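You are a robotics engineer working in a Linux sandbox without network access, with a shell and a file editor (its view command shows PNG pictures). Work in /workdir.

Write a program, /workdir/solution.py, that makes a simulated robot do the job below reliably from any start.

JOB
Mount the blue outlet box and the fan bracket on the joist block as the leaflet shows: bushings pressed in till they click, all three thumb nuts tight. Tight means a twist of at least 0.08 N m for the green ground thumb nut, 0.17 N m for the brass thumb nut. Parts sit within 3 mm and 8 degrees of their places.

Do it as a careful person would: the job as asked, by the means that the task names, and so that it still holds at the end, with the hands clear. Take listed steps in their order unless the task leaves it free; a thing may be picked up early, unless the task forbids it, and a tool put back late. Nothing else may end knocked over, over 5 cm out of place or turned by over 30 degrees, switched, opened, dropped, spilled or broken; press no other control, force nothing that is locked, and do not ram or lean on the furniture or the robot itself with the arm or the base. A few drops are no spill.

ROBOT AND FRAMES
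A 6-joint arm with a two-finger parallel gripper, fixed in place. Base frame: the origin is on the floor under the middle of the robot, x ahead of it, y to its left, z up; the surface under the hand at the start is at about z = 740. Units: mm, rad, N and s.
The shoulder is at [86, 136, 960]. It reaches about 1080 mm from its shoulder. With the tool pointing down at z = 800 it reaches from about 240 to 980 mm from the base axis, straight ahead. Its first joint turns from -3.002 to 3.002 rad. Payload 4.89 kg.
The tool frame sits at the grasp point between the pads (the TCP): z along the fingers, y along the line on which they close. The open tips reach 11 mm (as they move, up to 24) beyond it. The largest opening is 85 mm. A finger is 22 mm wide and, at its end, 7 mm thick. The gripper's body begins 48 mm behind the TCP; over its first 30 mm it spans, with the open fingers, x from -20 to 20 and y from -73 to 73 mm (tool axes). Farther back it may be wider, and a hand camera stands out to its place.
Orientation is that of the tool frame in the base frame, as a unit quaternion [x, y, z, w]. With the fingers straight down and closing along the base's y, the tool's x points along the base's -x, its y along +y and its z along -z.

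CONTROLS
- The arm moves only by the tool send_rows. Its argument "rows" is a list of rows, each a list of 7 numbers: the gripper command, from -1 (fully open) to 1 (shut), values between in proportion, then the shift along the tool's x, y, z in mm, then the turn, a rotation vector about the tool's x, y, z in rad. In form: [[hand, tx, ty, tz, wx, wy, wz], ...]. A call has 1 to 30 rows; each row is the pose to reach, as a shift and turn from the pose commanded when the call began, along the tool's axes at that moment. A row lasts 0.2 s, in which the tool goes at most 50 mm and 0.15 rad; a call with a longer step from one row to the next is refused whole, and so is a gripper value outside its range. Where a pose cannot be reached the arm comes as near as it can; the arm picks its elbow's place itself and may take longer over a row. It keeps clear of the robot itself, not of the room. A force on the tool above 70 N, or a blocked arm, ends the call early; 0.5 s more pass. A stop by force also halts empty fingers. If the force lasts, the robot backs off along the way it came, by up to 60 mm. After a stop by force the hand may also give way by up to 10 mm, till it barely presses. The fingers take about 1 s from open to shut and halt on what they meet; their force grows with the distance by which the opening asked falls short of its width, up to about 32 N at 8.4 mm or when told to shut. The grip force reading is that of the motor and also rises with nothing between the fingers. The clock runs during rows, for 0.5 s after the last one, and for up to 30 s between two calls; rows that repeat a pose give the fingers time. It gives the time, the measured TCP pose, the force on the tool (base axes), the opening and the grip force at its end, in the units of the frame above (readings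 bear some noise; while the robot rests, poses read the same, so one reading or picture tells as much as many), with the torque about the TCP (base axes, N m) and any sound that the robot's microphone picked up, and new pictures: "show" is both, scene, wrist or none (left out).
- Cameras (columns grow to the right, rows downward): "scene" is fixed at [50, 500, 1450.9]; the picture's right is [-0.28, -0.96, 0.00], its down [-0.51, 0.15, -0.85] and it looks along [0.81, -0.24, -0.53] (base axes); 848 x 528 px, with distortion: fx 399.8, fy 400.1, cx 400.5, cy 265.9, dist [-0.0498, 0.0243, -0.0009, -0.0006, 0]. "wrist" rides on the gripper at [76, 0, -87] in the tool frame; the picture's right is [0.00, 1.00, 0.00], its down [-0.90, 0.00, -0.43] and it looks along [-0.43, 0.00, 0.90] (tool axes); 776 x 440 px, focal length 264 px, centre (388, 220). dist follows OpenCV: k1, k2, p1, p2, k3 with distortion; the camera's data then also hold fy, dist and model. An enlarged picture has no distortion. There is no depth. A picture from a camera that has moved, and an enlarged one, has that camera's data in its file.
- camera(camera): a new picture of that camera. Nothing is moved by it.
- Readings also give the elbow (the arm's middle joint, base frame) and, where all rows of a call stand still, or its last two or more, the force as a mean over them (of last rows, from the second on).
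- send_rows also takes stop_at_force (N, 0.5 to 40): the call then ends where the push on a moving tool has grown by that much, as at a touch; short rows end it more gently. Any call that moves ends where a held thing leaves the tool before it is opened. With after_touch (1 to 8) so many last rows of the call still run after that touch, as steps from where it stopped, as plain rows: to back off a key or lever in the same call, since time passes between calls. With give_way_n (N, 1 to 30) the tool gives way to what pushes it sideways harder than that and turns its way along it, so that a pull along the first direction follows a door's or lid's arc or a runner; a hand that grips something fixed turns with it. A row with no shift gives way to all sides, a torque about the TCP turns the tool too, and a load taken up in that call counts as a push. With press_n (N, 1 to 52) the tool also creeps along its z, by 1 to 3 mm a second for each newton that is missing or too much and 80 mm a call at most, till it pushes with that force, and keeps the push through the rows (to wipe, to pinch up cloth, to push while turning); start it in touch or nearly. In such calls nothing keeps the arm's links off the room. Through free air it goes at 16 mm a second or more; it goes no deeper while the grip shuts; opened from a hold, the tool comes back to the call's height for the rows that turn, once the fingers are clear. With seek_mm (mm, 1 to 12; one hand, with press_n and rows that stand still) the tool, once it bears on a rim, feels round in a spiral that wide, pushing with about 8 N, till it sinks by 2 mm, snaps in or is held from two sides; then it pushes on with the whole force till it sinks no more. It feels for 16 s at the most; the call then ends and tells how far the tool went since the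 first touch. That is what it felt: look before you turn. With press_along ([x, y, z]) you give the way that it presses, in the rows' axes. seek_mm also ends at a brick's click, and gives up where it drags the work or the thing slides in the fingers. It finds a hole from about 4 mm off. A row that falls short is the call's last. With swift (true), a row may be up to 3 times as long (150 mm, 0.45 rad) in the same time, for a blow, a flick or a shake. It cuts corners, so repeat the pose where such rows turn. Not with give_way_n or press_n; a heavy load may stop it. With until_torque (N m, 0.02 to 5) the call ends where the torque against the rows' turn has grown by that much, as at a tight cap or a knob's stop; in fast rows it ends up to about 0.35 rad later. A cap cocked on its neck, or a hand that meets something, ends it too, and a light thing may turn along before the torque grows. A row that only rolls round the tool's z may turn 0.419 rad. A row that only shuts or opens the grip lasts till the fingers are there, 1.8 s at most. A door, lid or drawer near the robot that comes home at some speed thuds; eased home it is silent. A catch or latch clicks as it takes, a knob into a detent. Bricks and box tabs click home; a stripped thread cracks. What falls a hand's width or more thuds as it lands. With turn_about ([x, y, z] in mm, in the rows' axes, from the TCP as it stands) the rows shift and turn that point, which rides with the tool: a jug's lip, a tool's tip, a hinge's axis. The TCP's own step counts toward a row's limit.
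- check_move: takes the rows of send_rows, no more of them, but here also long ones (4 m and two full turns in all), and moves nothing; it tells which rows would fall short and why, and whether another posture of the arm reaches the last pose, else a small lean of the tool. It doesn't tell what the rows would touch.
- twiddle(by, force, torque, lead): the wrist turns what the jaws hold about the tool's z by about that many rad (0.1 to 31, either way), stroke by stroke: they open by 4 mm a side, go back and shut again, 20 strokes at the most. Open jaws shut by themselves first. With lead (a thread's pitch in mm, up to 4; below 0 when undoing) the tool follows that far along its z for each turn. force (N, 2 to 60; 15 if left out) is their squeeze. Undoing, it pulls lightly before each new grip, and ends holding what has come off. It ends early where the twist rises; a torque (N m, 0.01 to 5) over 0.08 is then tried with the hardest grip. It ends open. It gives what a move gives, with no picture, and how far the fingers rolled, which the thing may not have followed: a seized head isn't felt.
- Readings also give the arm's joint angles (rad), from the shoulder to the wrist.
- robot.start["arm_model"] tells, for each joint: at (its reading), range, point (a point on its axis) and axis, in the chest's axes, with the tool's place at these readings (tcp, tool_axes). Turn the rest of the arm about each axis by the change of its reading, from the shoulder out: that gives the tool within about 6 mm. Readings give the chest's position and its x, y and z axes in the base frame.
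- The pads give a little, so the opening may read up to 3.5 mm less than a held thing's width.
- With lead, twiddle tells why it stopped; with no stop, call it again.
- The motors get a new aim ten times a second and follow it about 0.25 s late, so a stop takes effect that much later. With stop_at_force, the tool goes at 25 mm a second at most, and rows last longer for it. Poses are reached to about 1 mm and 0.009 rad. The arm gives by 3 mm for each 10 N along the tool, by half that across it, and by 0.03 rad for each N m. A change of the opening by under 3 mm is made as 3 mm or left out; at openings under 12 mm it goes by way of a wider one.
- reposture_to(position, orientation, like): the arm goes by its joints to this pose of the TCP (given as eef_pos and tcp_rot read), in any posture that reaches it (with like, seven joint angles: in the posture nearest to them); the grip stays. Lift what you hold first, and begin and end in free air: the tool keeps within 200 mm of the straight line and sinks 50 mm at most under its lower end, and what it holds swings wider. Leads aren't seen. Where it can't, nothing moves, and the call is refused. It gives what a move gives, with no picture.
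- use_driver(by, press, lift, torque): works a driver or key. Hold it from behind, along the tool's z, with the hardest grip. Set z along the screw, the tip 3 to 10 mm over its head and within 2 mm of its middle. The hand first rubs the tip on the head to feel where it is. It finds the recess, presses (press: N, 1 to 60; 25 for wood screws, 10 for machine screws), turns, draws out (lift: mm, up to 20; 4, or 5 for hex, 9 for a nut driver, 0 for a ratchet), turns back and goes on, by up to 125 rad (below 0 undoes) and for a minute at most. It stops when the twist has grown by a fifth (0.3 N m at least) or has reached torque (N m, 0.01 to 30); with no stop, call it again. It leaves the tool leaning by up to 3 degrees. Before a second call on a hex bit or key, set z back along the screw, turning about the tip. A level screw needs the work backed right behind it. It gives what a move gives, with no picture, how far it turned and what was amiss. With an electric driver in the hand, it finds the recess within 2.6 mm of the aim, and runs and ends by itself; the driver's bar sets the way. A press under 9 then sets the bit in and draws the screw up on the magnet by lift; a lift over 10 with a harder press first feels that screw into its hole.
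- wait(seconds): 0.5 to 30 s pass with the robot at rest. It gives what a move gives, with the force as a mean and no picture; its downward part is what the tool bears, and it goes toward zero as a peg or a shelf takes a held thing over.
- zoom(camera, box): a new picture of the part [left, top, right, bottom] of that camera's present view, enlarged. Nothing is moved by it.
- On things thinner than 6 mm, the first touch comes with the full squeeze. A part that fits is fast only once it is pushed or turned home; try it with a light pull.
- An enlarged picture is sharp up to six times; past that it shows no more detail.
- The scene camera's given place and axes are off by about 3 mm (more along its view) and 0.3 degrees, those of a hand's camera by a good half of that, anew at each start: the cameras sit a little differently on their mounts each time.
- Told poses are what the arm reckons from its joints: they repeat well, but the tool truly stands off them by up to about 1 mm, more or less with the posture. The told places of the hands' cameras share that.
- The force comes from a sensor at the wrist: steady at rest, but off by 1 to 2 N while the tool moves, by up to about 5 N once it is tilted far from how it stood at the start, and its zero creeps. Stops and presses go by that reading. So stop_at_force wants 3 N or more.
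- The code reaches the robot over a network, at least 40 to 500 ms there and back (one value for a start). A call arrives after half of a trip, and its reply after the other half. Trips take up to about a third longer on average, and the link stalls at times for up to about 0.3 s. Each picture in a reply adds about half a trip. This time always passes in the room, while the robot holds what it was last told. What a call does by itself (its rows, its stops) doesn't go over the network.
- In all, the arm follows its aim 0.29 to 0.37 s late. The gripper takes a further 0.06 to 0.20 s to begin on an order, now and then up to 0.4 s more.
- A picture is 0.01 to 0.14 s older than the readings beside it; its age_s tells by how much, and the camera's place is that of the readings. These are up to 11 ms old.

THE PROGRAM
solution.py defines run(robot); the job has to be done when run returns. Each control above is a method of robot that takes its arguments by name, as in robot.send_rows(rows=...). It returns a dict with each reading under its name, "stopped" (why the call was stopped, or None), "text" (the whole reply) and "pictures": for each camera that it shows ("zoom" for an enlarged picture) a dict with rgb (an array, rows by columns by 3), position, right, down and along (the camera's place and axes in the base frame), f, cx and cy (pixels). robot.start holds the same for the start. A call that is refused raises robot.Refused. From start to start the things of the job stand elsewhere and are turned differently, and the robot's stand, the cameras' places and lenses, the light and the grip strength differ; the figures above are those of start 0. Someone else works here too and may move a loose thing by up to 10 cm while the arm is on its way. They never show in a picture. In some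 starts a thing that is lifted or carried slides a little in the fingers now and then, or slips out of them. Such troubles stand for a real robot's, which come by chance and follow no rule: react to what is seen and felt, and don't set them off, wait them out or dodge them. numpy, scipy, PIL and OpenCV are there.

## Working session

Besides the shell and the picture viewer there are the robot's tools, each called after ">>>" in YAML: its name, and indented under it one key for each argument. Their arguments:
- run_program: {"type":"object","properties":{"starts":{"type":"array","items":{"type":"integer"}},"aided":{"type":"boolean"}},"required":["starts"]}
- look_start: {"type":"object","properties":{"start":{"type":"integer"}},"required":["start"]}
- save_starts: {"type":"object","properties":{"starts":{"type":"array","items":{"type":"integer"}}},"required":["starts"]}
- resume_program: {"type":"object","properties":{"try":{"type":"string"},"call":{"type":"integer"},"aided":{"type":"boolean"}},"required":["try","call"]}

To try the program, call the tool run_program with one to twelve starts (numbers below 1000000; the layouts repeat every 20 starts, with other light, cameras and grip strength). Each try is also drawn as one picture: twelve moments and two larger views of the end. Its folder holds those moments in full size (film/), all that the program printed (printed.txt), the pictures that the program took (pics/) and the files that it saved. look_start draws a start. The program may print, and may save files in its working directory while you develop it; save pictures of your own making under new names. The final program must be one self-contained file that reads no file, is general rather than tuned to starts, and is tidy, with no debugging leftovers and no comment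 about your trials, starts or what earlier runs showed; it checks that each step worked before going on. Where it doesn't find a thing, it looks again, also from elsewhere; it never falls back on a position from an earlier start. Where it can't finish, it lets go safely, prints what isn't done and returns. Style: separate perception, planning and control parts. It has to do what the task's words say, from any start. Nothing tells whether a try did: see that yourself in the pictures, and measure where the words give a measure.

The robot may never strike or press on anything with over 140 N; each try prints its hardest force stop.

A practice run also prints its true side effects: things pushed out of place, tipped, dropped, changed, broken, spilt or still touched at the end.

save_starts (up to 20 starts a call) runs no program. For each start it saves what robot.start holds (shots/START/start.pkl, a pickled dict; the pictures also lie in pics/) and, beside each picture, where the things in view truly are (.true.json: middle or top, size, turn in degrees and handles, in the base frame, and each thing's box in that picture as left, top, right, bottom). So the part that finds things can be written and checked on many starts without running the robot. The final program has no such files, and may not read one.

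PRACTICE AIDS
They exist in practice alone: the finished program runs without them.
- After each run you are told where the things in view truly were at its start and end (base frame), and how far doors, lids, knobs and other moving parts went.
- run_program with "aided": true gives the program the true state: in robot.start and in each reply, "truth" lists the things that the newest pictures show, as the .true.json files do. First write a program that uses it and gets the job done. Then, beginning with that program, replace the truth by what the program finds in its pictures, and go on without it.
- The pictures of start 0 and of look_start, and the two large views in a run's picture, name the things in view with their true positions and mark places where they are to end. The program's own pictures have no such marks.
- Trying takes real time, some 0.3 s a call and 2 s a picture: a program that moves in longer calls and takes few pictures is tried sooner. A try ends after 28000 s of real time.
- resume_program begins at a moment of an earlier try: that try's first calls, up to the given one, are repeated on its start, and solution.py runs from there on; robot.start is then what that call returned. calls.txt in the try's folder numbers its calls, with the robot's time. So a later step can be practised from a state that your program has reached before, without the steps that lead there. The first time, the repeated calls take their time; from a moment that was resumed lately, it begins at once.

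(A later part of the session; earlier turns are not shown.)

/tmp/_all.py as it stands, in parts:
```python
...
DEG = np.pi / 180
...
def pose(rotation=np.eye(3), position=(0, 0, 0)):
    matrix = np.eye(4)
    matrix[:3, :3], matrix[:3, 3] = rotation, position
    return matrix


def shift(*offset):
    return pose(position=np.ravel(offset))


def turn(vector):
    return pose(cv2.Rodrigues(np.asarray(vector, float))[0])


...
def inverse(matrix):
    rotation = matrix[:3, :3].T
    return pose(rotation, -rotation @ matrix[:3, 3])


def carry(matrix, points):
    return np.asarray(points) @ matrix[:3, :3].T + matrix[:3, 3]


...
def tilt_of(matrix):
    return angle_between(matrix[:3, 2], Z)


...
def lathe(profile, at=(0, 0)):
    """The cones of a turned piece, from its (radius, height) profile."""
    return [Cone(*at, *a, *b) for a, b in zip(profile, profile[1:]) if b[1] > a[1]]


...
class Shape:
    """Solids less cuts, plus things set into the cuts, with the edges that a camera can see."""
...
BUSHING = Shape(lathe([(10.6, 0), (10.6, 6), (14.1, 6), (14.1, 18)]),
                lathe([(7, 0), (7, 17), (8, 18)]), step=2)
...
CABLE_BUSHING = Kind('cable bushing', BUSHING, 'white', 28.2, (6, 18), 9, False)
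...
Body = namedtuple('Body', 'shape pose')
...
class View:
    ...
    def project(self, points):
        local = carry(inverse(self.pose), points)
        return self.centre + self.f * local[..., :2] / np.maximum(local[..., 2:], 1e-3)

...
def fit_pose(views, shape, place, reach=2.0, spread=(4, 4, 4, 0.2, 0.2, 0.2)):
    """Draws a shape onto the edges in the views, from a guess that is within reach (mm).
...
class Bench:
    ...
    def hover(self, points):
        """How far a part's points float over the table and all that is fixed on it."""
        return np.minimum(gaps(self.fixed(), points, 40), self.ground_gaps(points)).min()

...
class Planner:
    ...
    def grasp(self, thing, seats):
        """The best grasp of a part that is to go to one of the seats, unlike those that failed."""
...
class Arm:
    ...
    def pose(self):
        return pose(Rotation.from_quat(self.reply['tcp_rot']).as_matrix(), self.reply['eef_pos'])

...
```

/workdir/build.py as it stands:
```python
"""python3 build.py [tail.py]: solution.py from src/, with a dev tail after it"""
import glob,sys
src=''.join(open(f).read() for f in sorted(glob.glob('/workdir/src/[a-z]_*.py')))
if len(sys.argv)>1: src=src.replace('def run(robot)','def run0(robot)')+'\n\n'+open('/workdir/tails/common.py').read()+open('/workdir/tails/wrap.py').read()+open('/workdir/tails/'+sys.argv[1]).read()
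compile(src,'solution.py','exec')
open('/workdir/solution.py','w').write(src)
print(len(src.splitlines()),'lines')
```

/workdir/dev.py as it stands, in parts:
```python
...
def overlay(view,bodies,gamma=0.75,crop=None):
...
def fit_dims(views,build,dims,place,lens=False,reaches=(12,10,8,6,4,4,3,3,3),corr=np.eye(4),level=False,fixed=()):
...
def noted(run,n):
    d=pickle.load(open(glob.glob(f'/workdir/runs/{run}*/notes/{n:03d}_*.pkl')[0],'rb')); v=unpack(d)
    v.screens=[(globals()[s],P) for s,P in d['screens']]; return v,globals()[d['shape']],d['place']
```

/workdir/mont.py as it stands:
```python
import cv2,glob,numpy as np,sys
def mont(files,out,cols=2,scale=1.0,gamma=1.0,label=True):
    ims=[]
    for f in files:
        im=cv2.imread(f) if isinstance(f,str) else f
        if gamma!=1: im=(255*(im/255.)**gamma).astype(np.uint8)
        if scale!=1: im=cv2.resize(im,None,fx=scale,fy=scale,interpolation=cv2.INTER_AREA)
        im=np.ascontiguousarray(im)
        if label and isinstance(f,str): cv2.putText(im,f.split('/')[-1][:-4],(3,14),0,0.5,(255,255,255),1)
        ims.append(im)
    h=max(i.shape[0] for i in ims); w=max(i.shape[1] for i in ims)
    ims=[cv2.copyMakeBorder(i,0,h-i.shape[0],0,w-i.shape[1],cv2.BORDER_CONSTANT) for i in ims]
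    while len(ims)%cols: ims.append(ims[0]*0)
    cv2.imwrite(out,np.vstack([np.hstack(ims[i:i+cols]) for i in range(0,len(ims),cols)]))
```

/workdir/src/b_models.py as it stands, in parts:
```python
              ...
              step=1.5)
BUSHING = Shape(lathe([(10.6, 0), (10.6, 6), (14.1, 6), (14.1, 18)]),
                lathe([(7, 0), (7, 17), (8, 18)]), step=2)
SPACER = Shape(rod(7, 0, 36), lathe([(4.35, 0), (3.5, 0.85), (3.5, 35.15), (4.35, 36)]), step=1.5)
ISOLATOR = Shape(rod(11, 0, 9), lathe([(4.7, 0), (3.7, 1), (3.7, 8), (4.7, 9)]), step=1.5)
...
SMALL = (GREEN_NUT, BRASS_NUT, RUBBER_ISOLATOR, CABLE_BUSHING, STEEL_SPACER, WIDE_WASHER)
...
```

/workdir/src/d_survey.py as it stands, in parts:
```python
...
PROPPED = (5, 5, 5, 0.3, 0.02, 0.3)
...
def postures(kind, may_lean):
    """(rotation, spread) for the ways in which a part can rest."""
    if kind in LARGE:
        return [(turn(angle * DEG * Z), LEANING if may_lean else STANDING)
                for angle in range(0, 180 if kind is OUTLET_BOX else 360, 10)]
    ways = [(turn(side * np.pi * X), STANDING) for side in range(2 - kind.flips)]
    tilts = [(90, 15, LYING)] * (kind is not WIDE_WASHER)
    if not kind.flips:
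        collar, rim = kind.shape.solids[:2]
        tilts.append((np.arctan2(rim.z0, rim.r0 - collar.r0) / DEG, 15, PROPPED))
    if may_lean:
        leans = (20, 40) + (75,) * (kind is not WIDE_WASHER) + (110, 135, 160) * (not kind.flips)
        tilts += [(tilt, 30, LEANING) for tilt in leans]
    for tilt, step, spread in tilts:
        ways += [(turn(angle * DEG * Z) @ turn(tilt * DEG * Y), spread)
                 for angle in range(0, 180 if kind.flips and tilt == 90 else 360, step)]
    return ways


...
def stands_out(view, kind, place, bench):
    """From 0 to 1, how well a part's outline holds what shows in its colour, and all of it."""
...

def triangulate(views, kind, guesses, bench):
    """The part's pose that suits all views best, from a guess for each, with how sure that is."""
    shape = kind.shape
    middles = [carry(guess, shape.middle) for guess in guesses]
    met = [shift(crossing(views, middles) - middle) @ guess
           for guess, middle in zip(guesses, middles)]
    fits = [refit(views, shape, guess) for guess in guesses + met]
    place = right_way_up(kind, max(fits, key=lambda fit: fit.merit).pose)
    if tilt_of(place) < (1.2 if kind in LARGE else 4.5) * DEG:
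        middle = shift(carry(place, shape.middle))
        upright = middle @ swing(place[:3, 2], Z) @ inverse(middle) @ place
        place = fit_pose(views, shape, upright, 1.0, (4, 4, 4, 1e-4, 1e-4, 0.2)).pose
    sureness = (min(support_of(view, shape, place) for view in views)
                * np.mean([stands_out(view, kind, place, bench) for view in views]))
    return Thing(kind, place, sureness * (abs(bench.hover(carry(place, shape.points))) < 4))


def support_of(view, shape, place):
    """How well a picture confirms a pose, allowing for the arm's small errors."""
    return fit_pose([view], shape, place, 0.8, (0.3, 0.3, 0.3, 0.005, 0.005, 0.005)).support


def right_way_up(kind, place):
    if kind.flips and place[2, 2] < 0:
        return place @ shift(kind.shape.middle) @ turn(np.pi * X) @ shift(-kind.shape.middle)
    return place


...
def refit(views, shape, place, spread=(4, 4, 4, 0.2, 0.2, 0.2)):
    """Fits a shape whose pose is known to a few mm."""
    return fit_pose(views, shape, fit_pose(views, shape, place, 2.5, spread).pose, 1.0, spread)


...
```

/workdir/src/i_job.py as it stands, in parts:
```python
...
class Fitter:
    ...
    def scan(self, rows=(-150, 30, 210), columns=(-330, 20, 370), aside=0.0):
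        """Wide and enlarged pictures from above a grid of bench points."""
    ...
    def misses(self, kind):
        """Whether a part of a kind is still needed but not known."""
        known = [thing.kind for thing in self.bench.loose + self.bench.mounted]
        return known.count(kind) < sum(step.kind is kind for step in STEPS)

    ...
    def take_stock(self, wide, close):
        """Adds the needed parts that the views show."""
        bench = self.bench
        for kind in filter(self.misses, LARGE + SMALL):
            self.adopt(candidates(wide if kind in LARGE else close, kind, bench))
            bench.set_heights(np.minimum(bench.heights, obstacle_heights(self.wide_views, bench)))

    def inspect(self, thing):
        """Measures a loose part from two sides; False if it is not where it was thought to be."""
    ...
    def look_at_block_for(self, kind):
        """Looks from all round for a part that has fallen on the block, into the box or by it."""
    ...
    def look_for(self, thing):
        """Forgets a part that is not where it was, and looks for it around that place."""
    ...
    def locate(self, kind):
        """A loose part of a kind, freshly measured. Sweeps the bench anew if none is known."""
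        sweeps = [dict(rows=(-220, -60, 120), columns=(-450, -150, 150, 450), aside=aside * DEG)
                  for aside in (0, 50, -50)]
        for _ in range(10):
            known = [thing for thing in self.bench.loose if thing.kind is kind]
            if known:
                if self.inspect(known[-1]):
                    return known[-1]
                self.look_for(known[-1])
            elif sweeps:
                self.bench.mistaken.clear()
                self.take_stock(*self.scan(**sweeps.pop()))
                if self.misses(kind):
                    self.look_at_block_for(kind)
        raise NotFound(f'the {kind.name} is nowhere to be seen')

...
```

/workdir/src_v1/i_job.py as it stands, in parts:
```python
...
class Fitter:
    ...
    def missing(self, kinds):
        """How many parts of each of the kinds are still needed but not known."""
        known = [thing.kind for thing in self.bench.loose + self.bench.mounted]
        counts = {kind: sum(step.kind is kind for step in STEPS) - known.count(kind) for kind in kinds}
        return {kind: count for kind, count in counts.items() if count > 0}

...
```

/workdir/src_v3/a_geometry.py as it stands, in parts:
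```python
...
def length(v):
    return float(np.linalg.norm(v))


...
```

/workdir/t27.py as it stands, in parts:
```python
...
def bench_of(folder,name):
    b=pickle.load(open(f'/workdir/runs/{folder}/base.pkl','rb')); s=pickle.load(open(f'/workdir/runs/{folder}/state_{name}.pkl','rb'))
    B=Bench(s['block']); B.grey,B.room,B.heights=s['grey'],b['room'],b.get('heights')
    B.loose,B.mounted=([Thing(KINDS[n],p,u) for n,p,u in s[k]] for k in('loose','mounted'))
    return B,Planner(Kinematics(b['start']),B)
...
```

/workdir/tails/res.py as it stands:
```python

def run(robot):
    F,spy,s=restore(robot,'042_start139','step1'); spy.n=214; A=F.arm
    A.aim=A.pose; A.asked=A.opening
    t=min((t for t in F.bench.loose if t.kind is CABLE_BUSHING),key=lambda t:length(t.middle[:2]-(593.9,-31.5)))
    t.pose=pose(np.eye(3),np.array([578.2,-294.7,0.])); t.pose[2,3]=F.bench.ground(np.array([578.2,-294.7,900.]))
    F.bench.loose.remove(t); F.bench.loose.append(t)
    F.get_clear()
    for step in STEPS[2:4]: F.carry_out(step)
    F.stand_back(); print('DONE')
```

View /tmp/m.png

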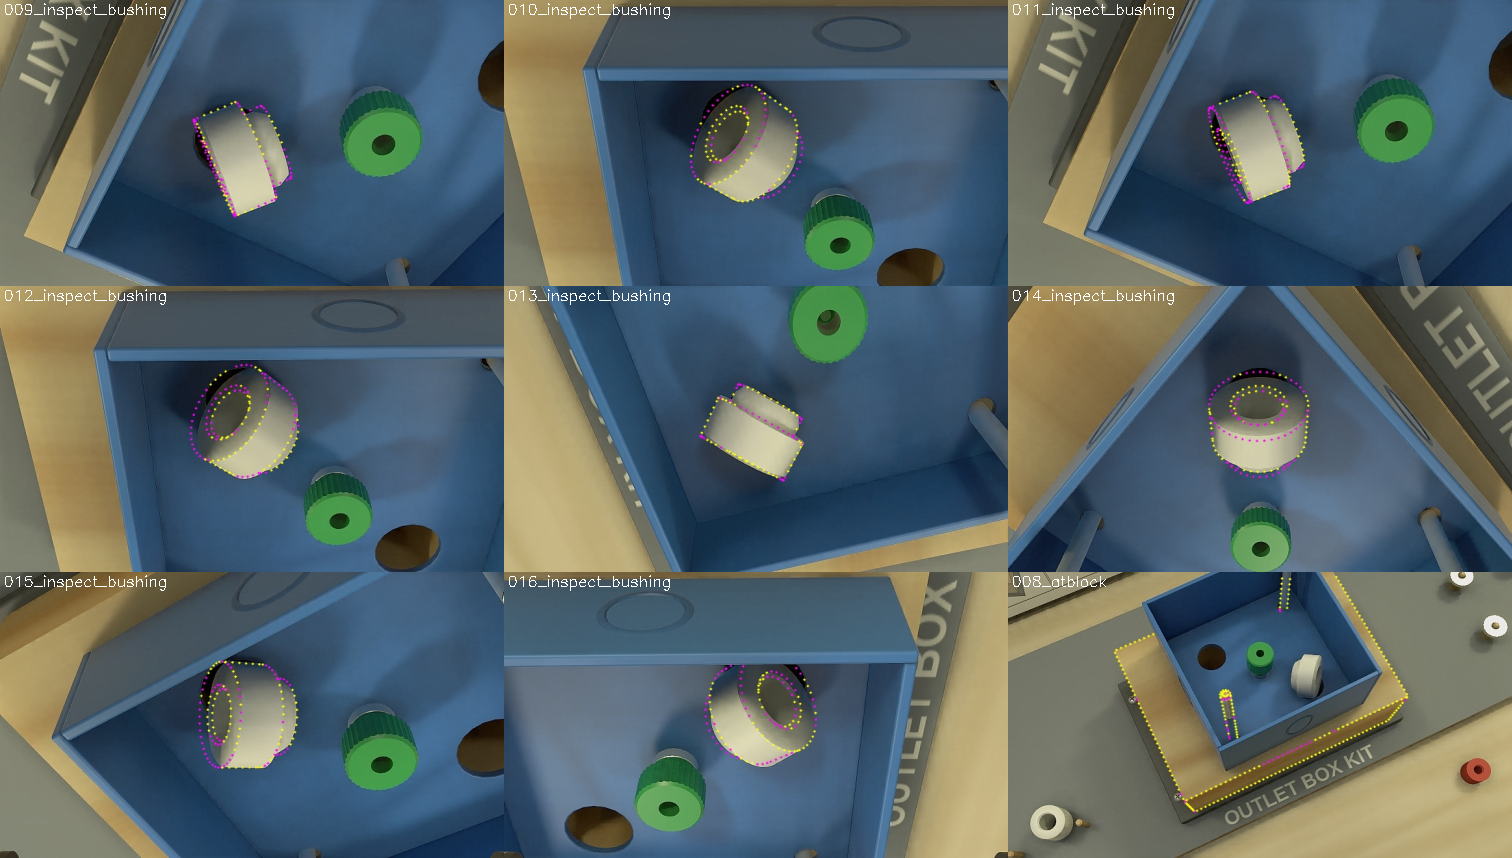

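```bash
cd /workdir; cat dev.py | sed -n 1,80p; cat t27.py | head -30; cat nm.py
```

```text
import glob,pickle,json,sys,time
_src=''.join(open(f).read() for f in sorted(glob.glob('/workdir/src/[a-y]_*.py')))
open('/tmp/_all.py','w').write(_src)
exec(compile(_src,'/tmp/_all.py','exec'))
from mont import mont
np.set_printoptions(precision=2,suppress=True,linewidth=200)
def overlay(view,bodies,gamma=0.75,crop=None):
    im=(255*(view.rgb[:,:,::-1]/255.)**gamma).astype('u1').copy()
    for shape,place in bodies:
        p,t=visible_edges(view,shape,place)
        if not len(p): continue
        px,n=draw_edges(view,place,p,t); o,w=find_edges(view,px,n,3)
        for q,ww,oo in zip(px,w,o): cv2.circle(im,tuple(int(x) for x in np.round(q*16)),20,(0,255,255) if ww>0.2 and abs(oo)<1.5 else (255,0,255),-1,cv2.LINE_AA,4)
    if crop:
        c=view.project(carry(bodies[0][1],bodies[0][0].middle)); x=int(np.clip(c[0]-crop/2,0,im.shape[1]-crop)); im=im[:,x:x+crop]
    return im
def curve_report(views,shape,place,reach=5):
    """per-curve offsets"""
    for piece in shape.solids+shape.cuts+shape.inserts:
        for k,(pts,tan) in enumerate(piece.curves(shape.step/2)):
            if not len(pts): continue
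            ok0=np.abs(shape.distance(pts))<0.31
            A=[];b=[]
            if isinstance(piece,Cone): d1=np.cross(tan,Z); d2=np.tile(Z,(len(pts),1))
            elif abs(tan[0,2])>0.9: d1=np.tile(X,(len(pts),1)); d2=np.tile(Y,(len(pts),1))
            else: d1=np.cross(tan,Z); d2=np.tile(Z,(len(pts),1))
            for v in views:
                s=ok0&~shape.hides(pts,carry(inverse(place),v.eye))&v.holds(v.project(carry(place,pts)),4)
                if not s.any(): continue
                o,w,own,_=edge_equations(v,place,pts[s],tan[s],reach)
                cols=[(own[:,:3]*d1[s]).sum(1),(own[:,:3]*d2[s]).sum(1)]
                if isinstance(piece,Cone): cols+=[own[:,0],own[:,1]] if (piece.x or piece.y) else []
                A.append(np.array(cols).T*np.sqrt(w)[:,None]); b.append(o*np.sqrt(w))
            if not A: continue
            A=np.vstack(A);b=np.concatenate(b); n=(np.abs(A).sum(1)>0).sum()
            if n<6: continue
            x=np.linalg.solve(A.T@A+np.eye(A.shape[1]),A.T@b)
            desc=f"circle@{piece.x},{piece.y} r={(piece.r0,piece.r1)[k]} z={(piece.z0,piece.z1)[k]}" if isinstance(piece,Cone) else f"line {pts.mean(0)} n{d1[0]}"
            print('  ',desc,'->',x,f'n={n}/{len(b)}')
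def fit_dims(views,build,dims,place,lens=False,reaches=(12,10,8,6,4,4,3,3,3),corr=np.eye(4),level=False,fixed=()):
    names=[n for n in dims if n not in fixed]; dims=dict(dims); d0=dict(dims)
    for reach in reaches:
        shape=build(**dims); alt=[build(**{**dims,n:dims[n]+0.001}) for n in names]
        K=12+len(names); M=np.diag(np.r_[1e-3*np.ones(3),[1e9 if level else 1]*2,1,([.25]*3+[1/0.004**2]*3 if lens else [1e12]*6),0.3*np.ones(len(names))]); b=np.zeros(K); rms=[]
        for v in views:
            eye=carry(inverse(place),v.eye)
            def allp(s):
                L=[l for pc in s.solids+s.inserts for l in pc.outline(eye,s.step)]+[c for pc in s.solids+s.cuts+s.inserts for c in pc.curves(s.step)]
                return np.vstack([l[0] for l in L]),np.vstack([l[1] for l in L])
            p,t=allp(shape); s=shape.on_surface(p)&~shape.hides(p,eye)&v.holds(v.project(carry(place,p)),4)
            o,w,own,ln=edge_equations(v,place,p[s],t[s],reach)
            cols=[]
            for a in alt:
                q=allp(a)[0]
                cols.append((own[:,:3]*(q[s]-p[s])).sum(1)/0.001 if len(q)==len(p) else 0*o)
            J=np.c_[own,ln,np.array(cols).T]; M+=J.T*w@J; b+=J.T*w@o; rms.append(np.sqrt((w*o*o).sum()/w.sum()))
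        x=np.linalg.solve(M,b); place=place@twist(x[:6])
        if lens:
            corr=corr@twist(x[6:12])
            for v in views: v.pose=v.told@corr
        for n,dx in zip(names,x[12:]): dims[n]+=dx
    print({k:round(float(v),2) for k,v in dims.items()},'rms',np.array(rms),'pose',untwist(place)*[1,1,1,1e3,1e3,1e3])
    return dims,place,corr
def unpack(d):
    v=View.__new__(View); v.rgb=d['rgb'].astype(np.float32); v.tool=d['tool']; v.pose=d['pose']; v.f=d['f']; v.centre=d['centre']
    v.size=np.array(v.rgb.shape[1::-1]); v.screens=[]; v.slopes={}; v.hand=Body(fingers(round(d['opening'])),v.tool); return v
KN={'ball seat bracket':FAN_BRACKET,'blue outlet box':OUTLET_BOX,'brass thumb nut':BRASS_NUT,'cable bushing':CABLE_BUSHING,'green ground thumb nut':GREEN_NUT,'rubber isolator':RUBBER_ISOLATOR,'steel spacer':STEEL_SPACER,'wide washer':WIDE_WASHER}
def truth(s):
    th={}
    for c in ('scene','wrist'):
        for t in json.load(open(f'/workdir/shots/{s%20}/pics/000_{c}.true.json'))['things']:
            if t['name'] in KN: th[(t['name'],tuple(t['centre']))]=t
    return [Thing(KN[t['name']],shift(t['centre'])@turn(t['yaw']*DEG*Z)@shift(-KN[t['name']].shape.middle)) for t in th.values()]
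def noted(run,n):
    d=pickle.load(open(glob.glob(f'/workdir/runs/{run}*/notes/{n:03d}_*.pkl')[0],'rb')); v=unpack(d)
    v.screens=[(globals()[s],P) for s,P in d['screens']]; return v,globals()[d['shape']],d['place']
exec(open('/workdir/dev.py').read())
KINDS={k.name:k for k in LARGE+SMALL}
def bench_of(folder,name):
    b=pickle.load(open(f'/workdir/runs/{folder}/base.pkl','rb')); s=pickle.load(open(f'/workdir/runs/{folder}/state_{name}.pkl','rb'))
    B=Bench(s['block']); B.grey,B.room,B.heights=s['grey'],b['room'],b.get('heights')
    B.loose,B.mounted=([Thing(KINDS[n],p,u) for n,p,u in s[k]] for k in('loose','mounted'))
    return B,Planner(Kinematics(b['start']),B)
if __name__=='__main__':
  B,P=bench_of('027_start120','step7'); B.loose=[t for t in B.loose if t.kind is not FAN_BRACKET]
  ims=[]
  for n in (3,4,5):
    d=pickle.load(open(f'runs/027_start120/scan{n}.pkl','rb')); v=unpack(d['wide'][0]); v.screens=B.standing()
    for st,pt in sorted(sightings(v,FAN_BRACKET,B),key=lambda s:-s[0])[:5]:
        t0=time.time(); t=recognise(v,FAN_BRACKET,pt,B,0.3*BRACKET.radius+6,fallen_postures(FAN_BRACKET))
        print(n,f'{st:.2f}',pt,t.middle,f'T{tilt_of(t.pose)/DEG:.0f} {t.sureness:.2f} {time.time()-t0:.0f}s')
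  for n in (149,150,155,156):
    v,_,_=noted('027_start120',n)
    t0=time.time(); t=recognise(v,FAN_BRACKET,np.array([780,-585,775.]),B,16,fallen_postures(FAN_BRACKET))
    print(n,t.middle,t.pose[:3,0],f'T{tilt_of(t.pose)/DEG:.0f} {t.sureness:.2f} {time.time()-t0:.0f}s')
    cv2.imwrite(f'/tmp/o{n}.jpg',overlay(v,[t.body])); ims.append(f'/tmp/o{n}.jpg')
  mont(ims,'/tmp/m.png',2,0.7)
import sys,glob,cv2
from mont import mont
fs=[f for n in sys.argv[2:] for f in glob.glob(f'runs/{sys.argv[1]}*/notes/{int(n):03d}_*.jpg')]
mont(fs,'/tmp/m.png',2 if len(fs)<=4 else 3,0.9 if len(fs)<=4 else 0.65)
```

```bash
cd /workdir; cp -r src src_v4; python3 - <<'E'
p='src/d_survey.py'; s=open(p).read()
old='''def triangulate(views, kind, guesses, bench):
'''
new='''def shaken(views, shape, fit):
    """A poor fit, begun anew from poses tipped either way for as long as that improves it."""
    for _ in range(3):
        if fit.support > 0.7:
            break
        pivot = fit.pose @ shift(shape.middle)
        fits = [refit(views, shape, pivot @ turn(angle * DEG * axis) @ shift(-shape.middle))
                for angle in (-14, 14) for axis in (X, Y)]
        best = max(fits, key=lambda other: other.merit)
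        if best.support < fit.support + 0.03:
            break
        fit = best
    return fit


def triangulate(views, kind, guesses, bench):
'''
assert old in s; s=s.replace(old,new)
old='''    fits = [refit(views, shape, guess) for guess in guesses + met]
    place = right_way_up(kind, max(fits, key=lambda fit: fit.merit).pose)
'''
new='''    fit = max((refit(views, shape, guess) for guess in guesses + met), key=lambda fit: fit.merit)
    place = right_way_up(kind, shaken(views, shape, fit).pose)
'''
assert old in s; open(p,'w').write(s.replace(old,new))
E
cat > t33.py <<'E'
exec(open('/workdir/t27.py').read().split("if __name__")[0])
B,P=bench_of('042_start139','step1'); ims=[]
for n in (9,11,13,15,25,27,29):
    (a,sh,pl),(b,_,_)=noted('043_start139',n),noted('043_start139',n+1)
    t0=time.time(); t=triangulate([a,b],CABLE_BUSHING,[pl,pl],B)
    print(n,t.middle,t.pose[:3,2],f'T{tilt_of(t.pose)/DEG:.0f} {t.sureness:.2f} hover {B.hover(carry(t.pose,BUSHING.points)):.1f} {time.time()-t0:.1f}s',[support_of(v,sh,t.pose) for v in (a,b)],[stands_out(v,CABLE_BUSHING,t.pose,B) for v in (a,b)])
    for i,v in enumerate((a,b)):
        cv2.imwrite(f'/tmp/o{n+i}.jpg',overlay(v,[t.body])); ims.append(f'/tmp/o{n+i}.jpg')
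    try:
        B.loose.append(t); g=P.grasp(t,[]); print('  grasp',tilt_of(-g.tool)/DEG,tilt_of(-inverse(g.part)@g.tool)/DEG,g.width,g.spare)
    except Trouble as e: print('  ',e)
    B.loose.remove(t)
mont(ims[:9],'/tmp/m.png',3,0.65)
E
python3 t33.py
```

```text
9 [ 573.41 -315.64  807.4 ] [-0.66 -0.72  0.24] T76 0.51 hover -1.1 2.7s [np.float64(0.7356498002556061), np.float64(0.5196930757874672)] [0.9612376351506786, 0.9890158172231986]
  grasp 1.676462717229801 78.00000000000001 28.2 6
11 [ 573.32 -315.63  806.96] [-0.65 -0.72  0.25] T76 0.50 hover -1.0 4.7s [np.float64(0.6617026756736504), np.float64(0.5061900755766418)] [0.9685370989718816, 0.9906533142584645]
  grasp 2.244931087967892 77.99999999999994 28.2 6
13 [ 573.15 -316.08  806.97] [-0.66 -0.69  0.31] T72 0.51 hover -0.9 2.7s [np.float64(0.638487992918584), np.float64(0.5093400352519237)] [1.0, 1.0]
  grasp 5.95321878624756 78.0 28.2 6
15 [ 573.4  -315.86  807.05] [-0.66 -0.72  0.21] T78 0.41 hover -1.0 3.8s [np.float64(0.41630426851321045), np.float64(0.5111216309518565)] [0.9756641654836747, 0.9920386438858574]
  grasp 0.03699626481196373 77.99999999999991 28.2 6
25 [ 573.43 -315.57  807.07] [-0.66 -0.72  0.24] T76 0.48 hover -0.8 4.8s [np.float64(0.7153136022988403), np.float64(0.49341973908721015)] [0.9565663474692202, 0.9853191298898935]
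  grasp 1.6280357363816877 77.99999999999999 28.2 6
27 [ 573.27 -315.54  806.75] [-0.67 -0.7   0.24] T76 0.52 hover -1.2 3.9s [np.float64(0.5246496351168278), np.float64(0.5759964879079121)] [1.0, 0.9924596735706787]
  grasp 2.167234736875621 77.99999999999997 28.2 6
29 [ 573.61 -315.81  806.93] [-0.66 -0.71  0.23] T77 0.45 hover -0.8 3.6s [np.float64(0.46445641527638964), np.float64(0.6108822714215142)] [0.9710158699990497, 0.985539488320356]
  grasp 1.4545881822702704 77.99999999999996 28.2 6
```

View /tmp/m.png

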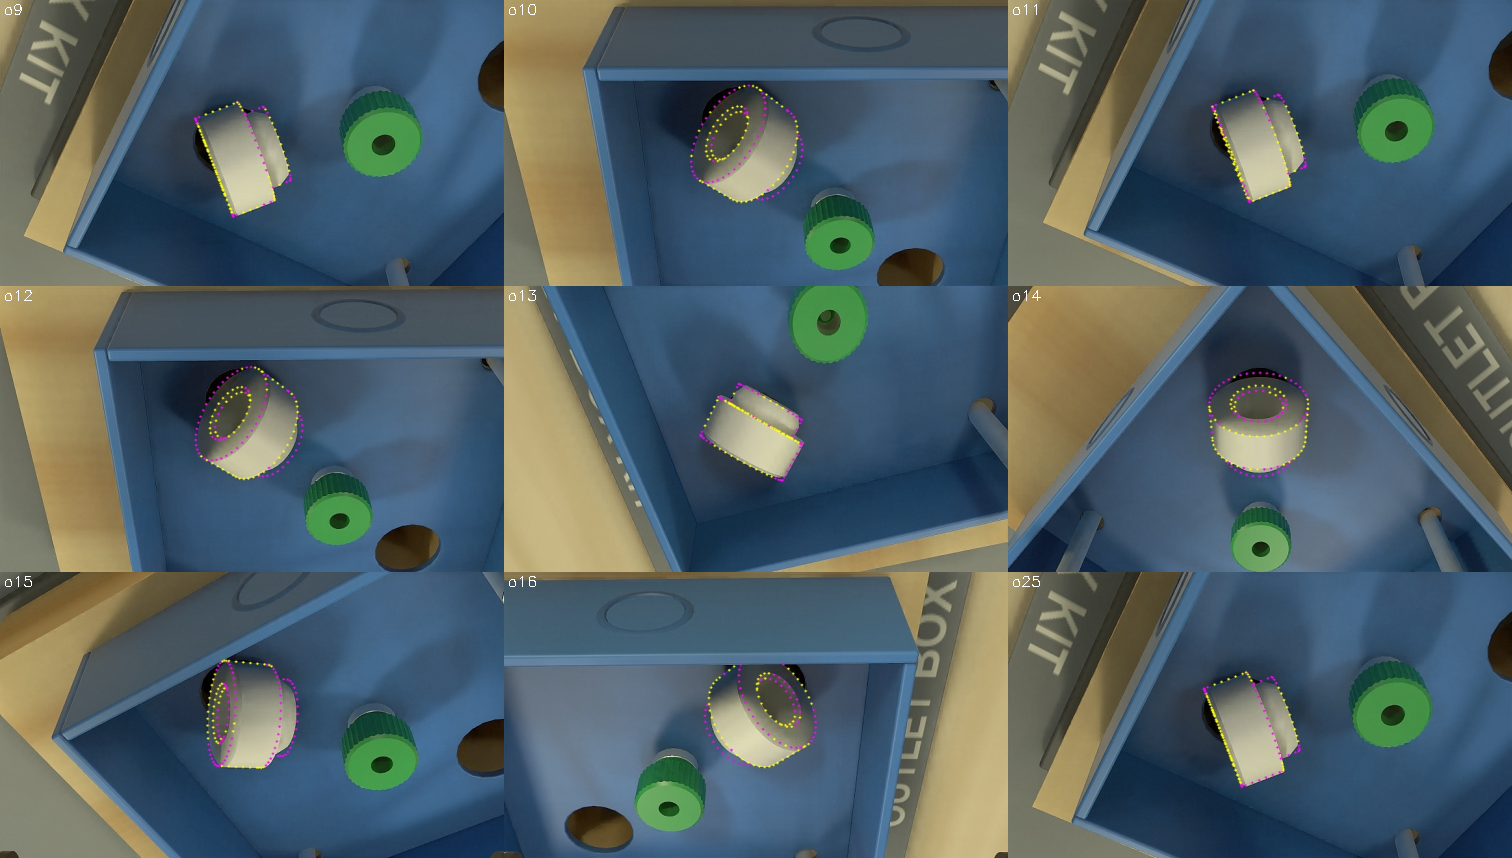

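```bash
cd /workdir; cat > t34.py <<'E'
exec(open('/workdir/t27.py').read().split("if __name__")[0])
B,P=bench_of('042_start139','step1'); ims=[]
vs=[noted('043_start139',n)[0] for n in (9,10,11,12,13,14,15,16)]
pl=noted('043_start139',9)[2]
t=triangulate(vs[:2],CABLE_BUSHING,[pl,pl],B)
def build(r0,z1,r1,zf,rf,rb,rb2,cb,h): return Shape(lathe([(r0,0),(r1,z1),(r1,zf),(rf,zf),(rf,h)]),lathe([(rb,0),(rb,h-cb),(rb2,h)]),step=1.0)
d=dict(r0=9.2,z1=1.5,r1=10.6,zf=6,rf=14.1,rb=7,rb2=8,cb=1,h=18)
d,pl,_=fit_dims(vs,build,d,t.pose,fixed=('zf',),reaches=(8,6,6,4,4,3,3,3,3))
sh=build(**d)
print(tilt_of(pl)/DEG,[round(support_of(v,sh,pl),2) for v in vs])
for i in (0,4,6,1):
    v=vs[i]; c=v.project(carry(pl,sh.middle)).astype(int)
    raw=(255*(v.rgb[:,:,::-1]/255.)**0.75).astype('u1'); im=overlay(v,[Body(sh,pl)])
    for k,x in enumerate((raw,im)):
        cv2.imwrite(f'/tmp/o{i}{k}.jpg',cv2.resize(x[max(0,c[1]-110):c[1]+110,c[0]-110:c[0]+110],(440,440),interpolation=cv2.INTER_CUBIC)); ims.append(f'/tmp/o{i}{k}.jpg')
mont(ims,'/tmp/m.png',4,0.9)
E
python3 t34.py
```

```text
{'r0': 8.4, 'z1': 0.87, 'r1': 9.29, 'zf': 6.0, 'rf': 14.06, 'rb': 6.89, 'rb2': 8.03, 'cb': 0.68, 'h': 18.22} rms [0.6  0.88 0.64 0.81 1.07 0.85 0.83 1.17] pose [  579.46  -309.08   804.81  1487.92   657.99 -1902.11]
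76.21480270742498 [np.float64(0.75), np.float64(0.67), np.float64(0.7), np.float64(0.65), np.float64(0.55), np.float64(0.65), np.float64(0.62), np.float64(0.67)]
```

View /tmp/m.png

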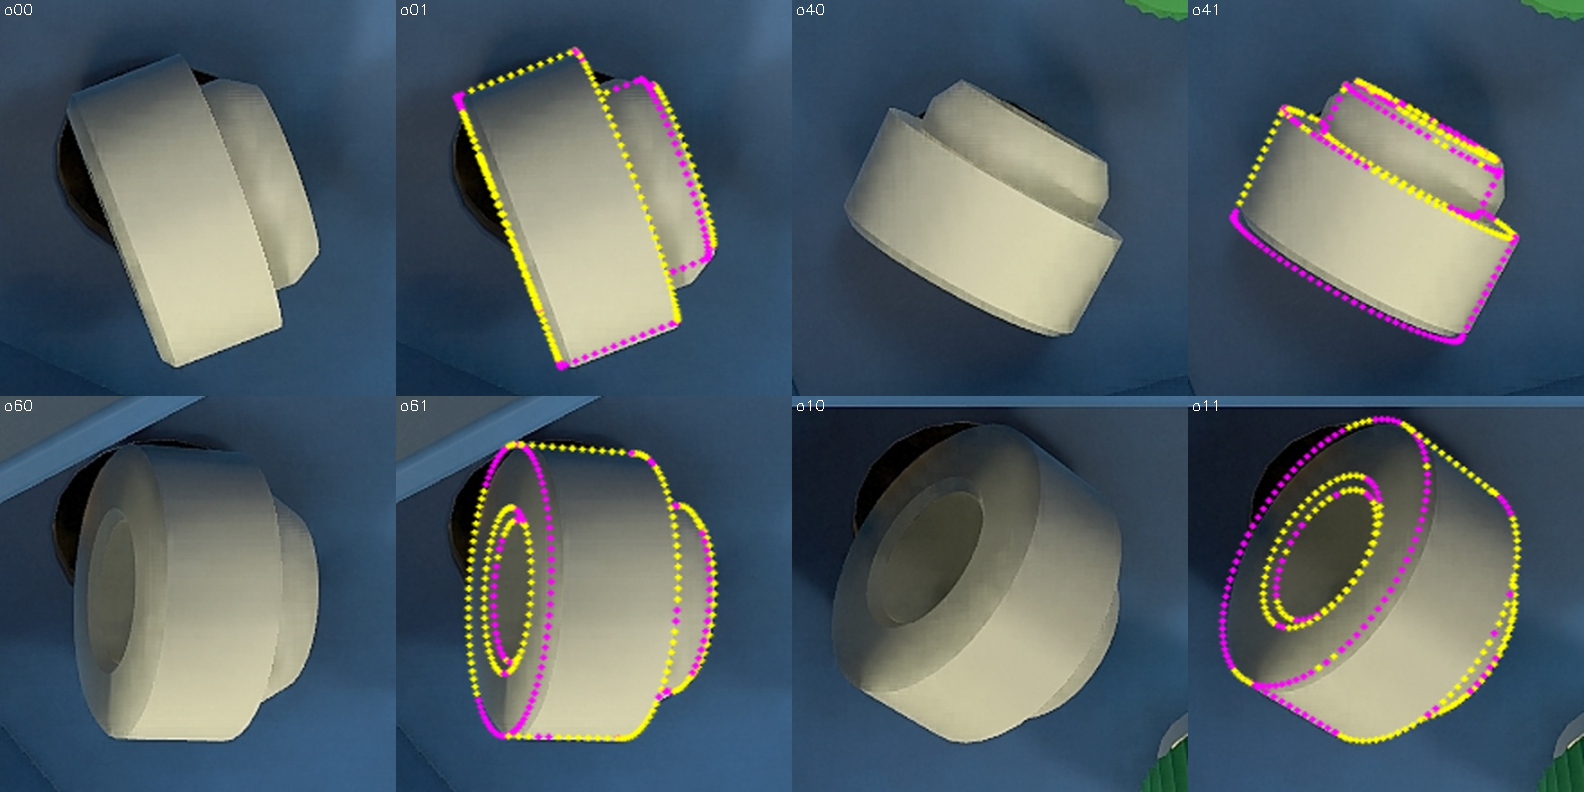

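```bash
cd /workdir; python3 - <<'E'
s=open('t34.py').read()
s=s.replace("def build(r0,z1,r1,zf,rf,rb,rb2,cb,h): return Shape(lathe([(r0,0),(r1,z1),(r1,zf),(rf,zf),(rf,h)])","def build(r0,z1,r1,zf,rf,rb,rb2,cb,h,c): return Shape(lathe([(r0,0),(r1,z1),(r1,zf),(rf,zf),(rf,h-c),(rf-c,h)])")
s=s.replace("d=dict(r0=9.2,z1=1.5,r1=10.6,","d=dict(c=0.8,r0=8.8,z1=3.7,r1=10.9,").replace("reaches=(8,6,6,4,4,3,3,3,3)","reaches=(5,4,4,3,3,3,3,3,3)")
open('t34.py','w').write(s)
E
python3 t34.py
```

```text
{'c': 1.06, 'r0': 8.65, 'z1': 3.91, 'r1': 10.71, 'zf': 6.0, 'rf': 14.18, 'rb': 6.9, 'rb2': 7.97, 'cb': 0.9, 'h': 18.21} rms [0.64 0.82 0.56 0.47 0.95 0.72 0.7  1.05] pose [  579.48  -309.26   804.51  1486.8    649.63 -1909.5 ]
75.91441968758421 [np.float64(0.83), np.float64(0.75), np.float64(0.79), np.float64(0.76), np.float64(0.76), np.float64(0.72), np.float64(0.68), np.float64(0.77)]
```

View /tmp/m.png

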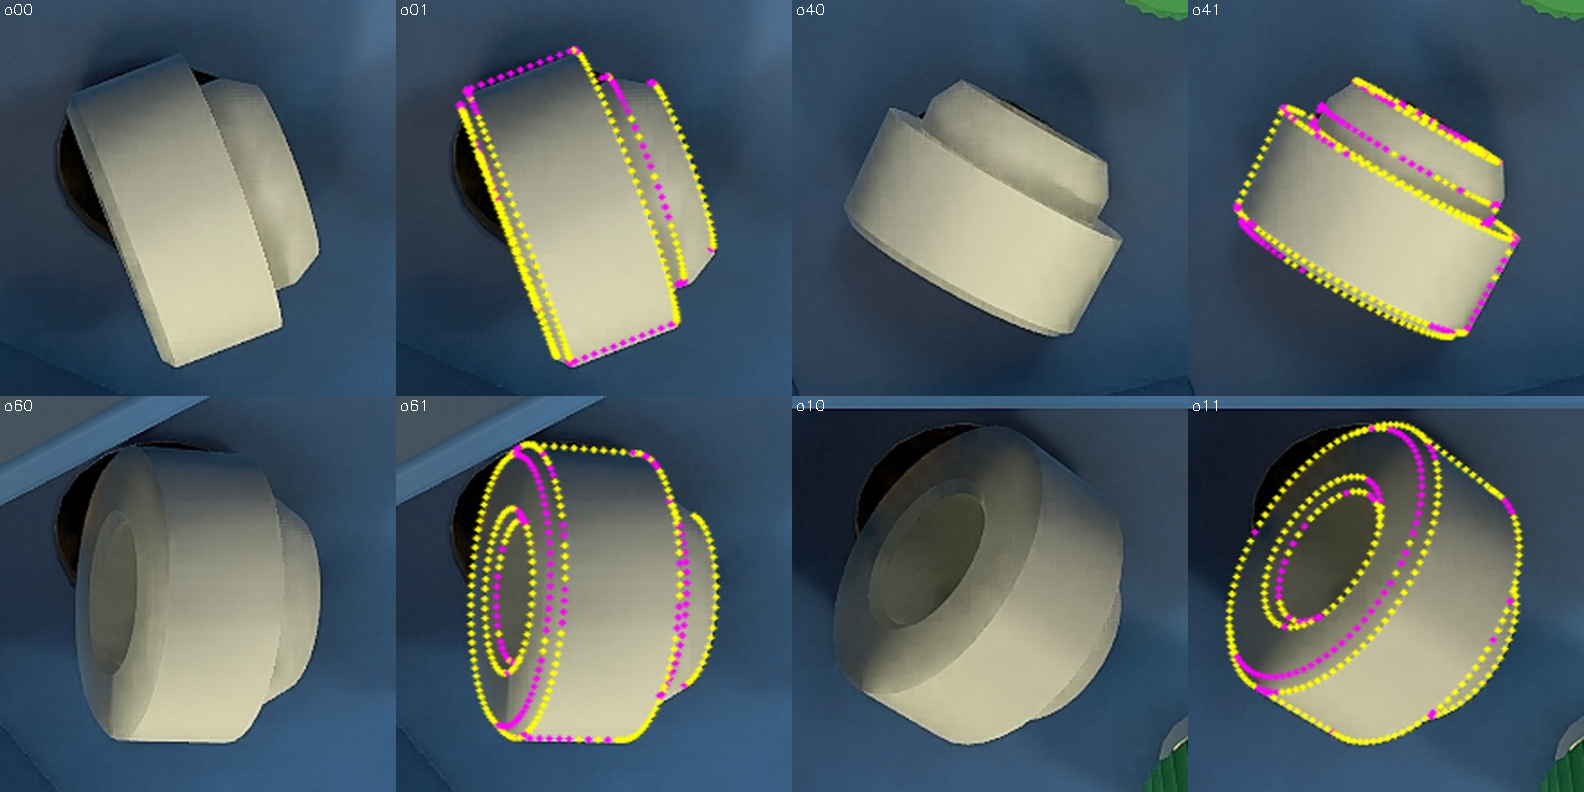

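```bash
cd /workdir; grep -n "def lathe" -A12 src/a_geometry.py; cat > t35.py <<'E'
exec(open('/workdir/t27.py').read().split("if __name__")[0])
import os
NEW=Shape(lathe([(8.7,0),(10.8,3.7),(10.8,6),(14.2,6),(14.2,17),(13.2,18)]),lathe([(6.9,0),(6.9,17),(7.9,18)]),step=2)
NEW2=Shape(lathe([(8.7,0),(10.8,3.7),(10.8,6),(14.2,6),(14.2,17.1),(13.2,18.1)]),lathe([(6.9,0),(6.9,17.1),(7.9,18.1)]),step=2)
for tag in ('inspect','held','check'):
    fs=sorted(f for r in ('038','042','026','027') for f in glob.glob(f'runs/{r}*/notes/*_{tag}_bushing.pkl'))
    rows=[]
    fs=fs[:48]
    groups=[[f] for f in fs] if tag=='held' else list(zip(fs[::2],fs[1::2]))
    for g in groups[:24]:
        vs=[noted(f.split('/')[1],int(os.path.basename(f)[:3])) for f in g]; pl=vs[0][2]; vs=[v[0] for v in vs]
        if tilt_of(pl)>0.3: continue
        r=[]
        for sh in (BUSHING,NEW,NEW2):
            f=fit_pose(vs,sh,pl,1.5,(0.35,0.2,2,0.01,0.01,0.01)) if tag=='held' else refit(vs,sh,pl)
            r+=[f.support,length((f.pose-pl)[:2,3]),(f.pose-pl)[2,3],tilt_of(f.pose)/DEG]
        if r[0]>0.3: rows.append(r)
    rows=np.array(rows); print(tag,len(rows)); print(' mean',rows.mean(0)); print(' min ',rows.min(0)); print(' max ',rows.max(0))
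E
python3 t35.py
```

```text
170:def lathe(profile, at=(0, 0)):
171-    """The cones of a turned piece, from its (radius, height) profile."""
172-    return [Cone(*at, *a, *b) for a, b in zip(profile, profile[1:]) if b[1] > a[1]]
173-
174-
175-def rod(radius, z0, z1, at=(0, 0)):
176-    return lathe([(radius, z0), (radius, z1)], at)
177-
178-
179-class Shape:
180-    """Solids less cuts, plus things set into the cuts, with the edges that a camera can see."""
181-
182-    def __init__(self, solids, cuts=(), inserts=(), step=2.0):
inspect 17
 mean [ 0.73  0.28 -0.13  1.14  0.75  0.04  0.45  0.17  0.76  0.05  0.36  0.19]
 min  [ 0.64  0.06 -0.23  0.24  0.66  0.01  0.31  0.06  0.67  0.01  0.22  0.01]
 max  [0.82 0.56 0.16 2.37 0.78 0.11 0.8  0.5  0.78 0.09 0.71 0.5 ]
held 21
 mean [ 0.58  0.06 -0.03  0.43  0.69  0.13  0.3   0.28  0.7   0.16  0.15  0.3 ]
 min  [ 0.51  0.01 -0.3   0.06  0.58  0.01 -0.23  0.01  0.59  0.02 -0.41  0.05]
 max  [0.65 0.23 0.22 1.34 0.77 0.4  1.34 0.6  0.76 0.41 1.25 0.62]
check 23
 mean [ 0.66  0.02 -0.01  1.03  0.71  0.2   0.64  0.16  0.71  0.18  0.55  0.22]
 min  [ 0.61  0.   -0.19  0.33  0.56  0.08  0.43  0.05  0.56  0.09  0.34  0.  ]
 max  [0.72 0.16 0.02 1.32 0.77 0.29 0.78 0.33 0.77 0.26 0.68 0.39]
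```

```bash
cd /workdir; python3 - <<'E'
def sub(p,old,new):
    s=open(p).read(); assert old in s,old; open(p,'w').write(s.replace(old,new))
sub('src/b_models.py','''BUSHING = Shape(lathe([(10.6, 0), (10.6, 6), (14.1, 6), (14.1, 18)]),
                lathe([(7, 0), (7, 17), (8, 18)]), step=2)
''','''BUSHING = Shape(lathe([(8.7, 0), (10.8, 3.7), (10.8, 6), (14.2, 6), (14.2, 17), (13.2, 18)]),
                lathe([(6.9, 0), (6.9, 17), (7.9, 18)]), step=2)
''')
sub('src/d_survey.py','''        collar, rim = kind.shape.solids[:2]
''','''        collar, rim = kind.shape.solids[0], max(kind.shape.solids, key=lambda cone: cone.r0)
''')
sub('src/i_job.py','''        """A loose part of a kind, freshly measured. Sweeps the bench anew if none is known."""
''','''        """A loose part of a kind, freshly measured. Sweeps the bench anew if one is missing."""
''')
sub('src/i_job.py','''            if known:
                if self.inspect(known[-1]):
                    return known[-1]
                self.look_for(known[-1])
            elif sweeps:
                self.bench.mistaken.clear()
                self.take_stock(*self.scan(**sweeps.pop()))
                if self.misses(kind):
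                    self.look_at_block_for(kind)
''','''            if sweeps and self.misses(kind):
                self.bench.mistaken.clear()
                self.take_stock(*self.scan(**sweeps.pop()))
                if self.misses(kind):
                    self.look_at_block_for(kind)
            elif known:
                if self.inspect(known[-1]):
                    return known[-1]
                self.look_for(known[-1])
''')
E
python3 t33.py; cat > t36.py <<'E'
exec(open('/workdir/t27.py').read().split("if __name__")[0])
import os
for name in ('green','brass','isolator','spacer','washer','bushing'):
    fs=sorted(f for r in ('038','026') for f in glob.glob(f'runs/{r}*/notes/*_inspect_{name}.pkl'))[:40]; rows=[]
    for g in zip(fs[::2],fs[1::2]):
        vs=[noted(f.split('/')[1],int(os.path.basename(f)[:3])) for f in g]; pl=vs[0][2]; sh=vs[0][1]; vs=[v[0] for v in vs]
        if tilt_of(pl)>0.1: continue
        f=refit(vs,sh,pl)
        if f.support>0.4: rows.append([f.support,length((f.pose-pl)[:2,3]),(f.pose-pl)[2,3],tilt_of(f.pose)/DEG])
    print(name,len(rows),np.mean(rows,0),np.max(rows,0))
for k in SMALL:
    print(k.name,[round(tilt_of(r)/DEG) for r,s in postures(k,False) if s is PROPPED][:1])
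E
python3 t36.py; python3 build.py res.py
```

```text
9 [ 573.47 -315.71  807.15] [-0.66 -0.71  0.24] T76 0.74 hover -0.5 1.9s [np.float64(0.8030502805513959), np.float64(0.76185626974298)] [0.9583823183635081, 0.9792257710258991]
  grasp 2.0697379556767226 78.0 28.2 6
11 [ 573.41 -315.71  806.68] [-0.66 -0.71  0.25] T76 0.73 hover -0.8 1.6s [np.float64(0.7529616399846664), np.float64(0.7679024877528157)] [0.9667411268304791, 0.9823732151649434]
  grasp 2.2046066001249054 77.99999999999999 28.2 6
13 [ 573.46 -315.74  806.31] [-0.67 -0.7   0.25] T76 0.71 hover -0.9 2.2s [np.float64(0.8033341124784481), np.float64(0.7124628059609952)] [1.0, 0.9842072015161086]
  grasp 2.2285101654339274 78.0 28.2 6
15 [ 573.36 -315.78  806.81] [-0.67 -0.71  0.24] T76 0.66 hover -0.9 2.2s [np.float64(0.6711791840242546), np.float64(0.7192335157202753)] [0.9784478292404932, 0.9889012208657048]
  grasp 1.644413053700252 77.99999999999993 28.2 6
25 [ 573.45 -315.66  806.72] [-0.66 -0.71  0.24] T76 0.73 hover -1.1 1.4s [np.float64(0.7849346584709448), np.float64(0.7508819872017509)] [0.954378915021865, 0.9777040722314354]
  grasp 2.094762652871196 77.99999999999997 28.2 6
27 [ 573.25 -315.64  806.74] [-0.67 -0.7   0.24] T76 0.63 hover -0.6 2.2s [np.float64(0.6359960054341992), np.float64(0.7420658587224732)] [1.0, 0.981674627156643]
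  grasp 2.1247274627289414 78.0 28.2 6
29 [ 573.53 -315.87  806.82] [-0.66 -0.71  0.25] T76 0.64 hover -1.0 2.5s [np.float64(0.6560762630841364), np.float64(0.7377989389102808)] [0.9710439666860352, 0.9852871754523996]
  grasp 2.2275821224341996 77.99999999999999 28.2 6
green 17 [ 0.84  0.18 -0.    0.77] [0.91 0.22 0.03 1.04]
brass 19 [ 0.73  0.14 -0.01  0.57] [0.79 0.29 0.05 1.08]
isolator 13 [0.93 0.02 0.   0.2 ] [0.95 0.06 0.01 0.54]
spacer 18 [0.85 0.06 0.   0.15] [0.92 0.16 0.05 0.33]
washer 17 [ 0.85  0.02 -0.    0.62] [0.9  0.06 0.03 1.22]
bushing 13 [0.74 0.05 0.5  0.19] [0.77 0.11 0.8  0.5 ]
green ground thumb nut [62]
brass thumb nut [49]
rubber isolator []
cable bushing [47]
steel spacer []
wide washer []
2409 lines
```

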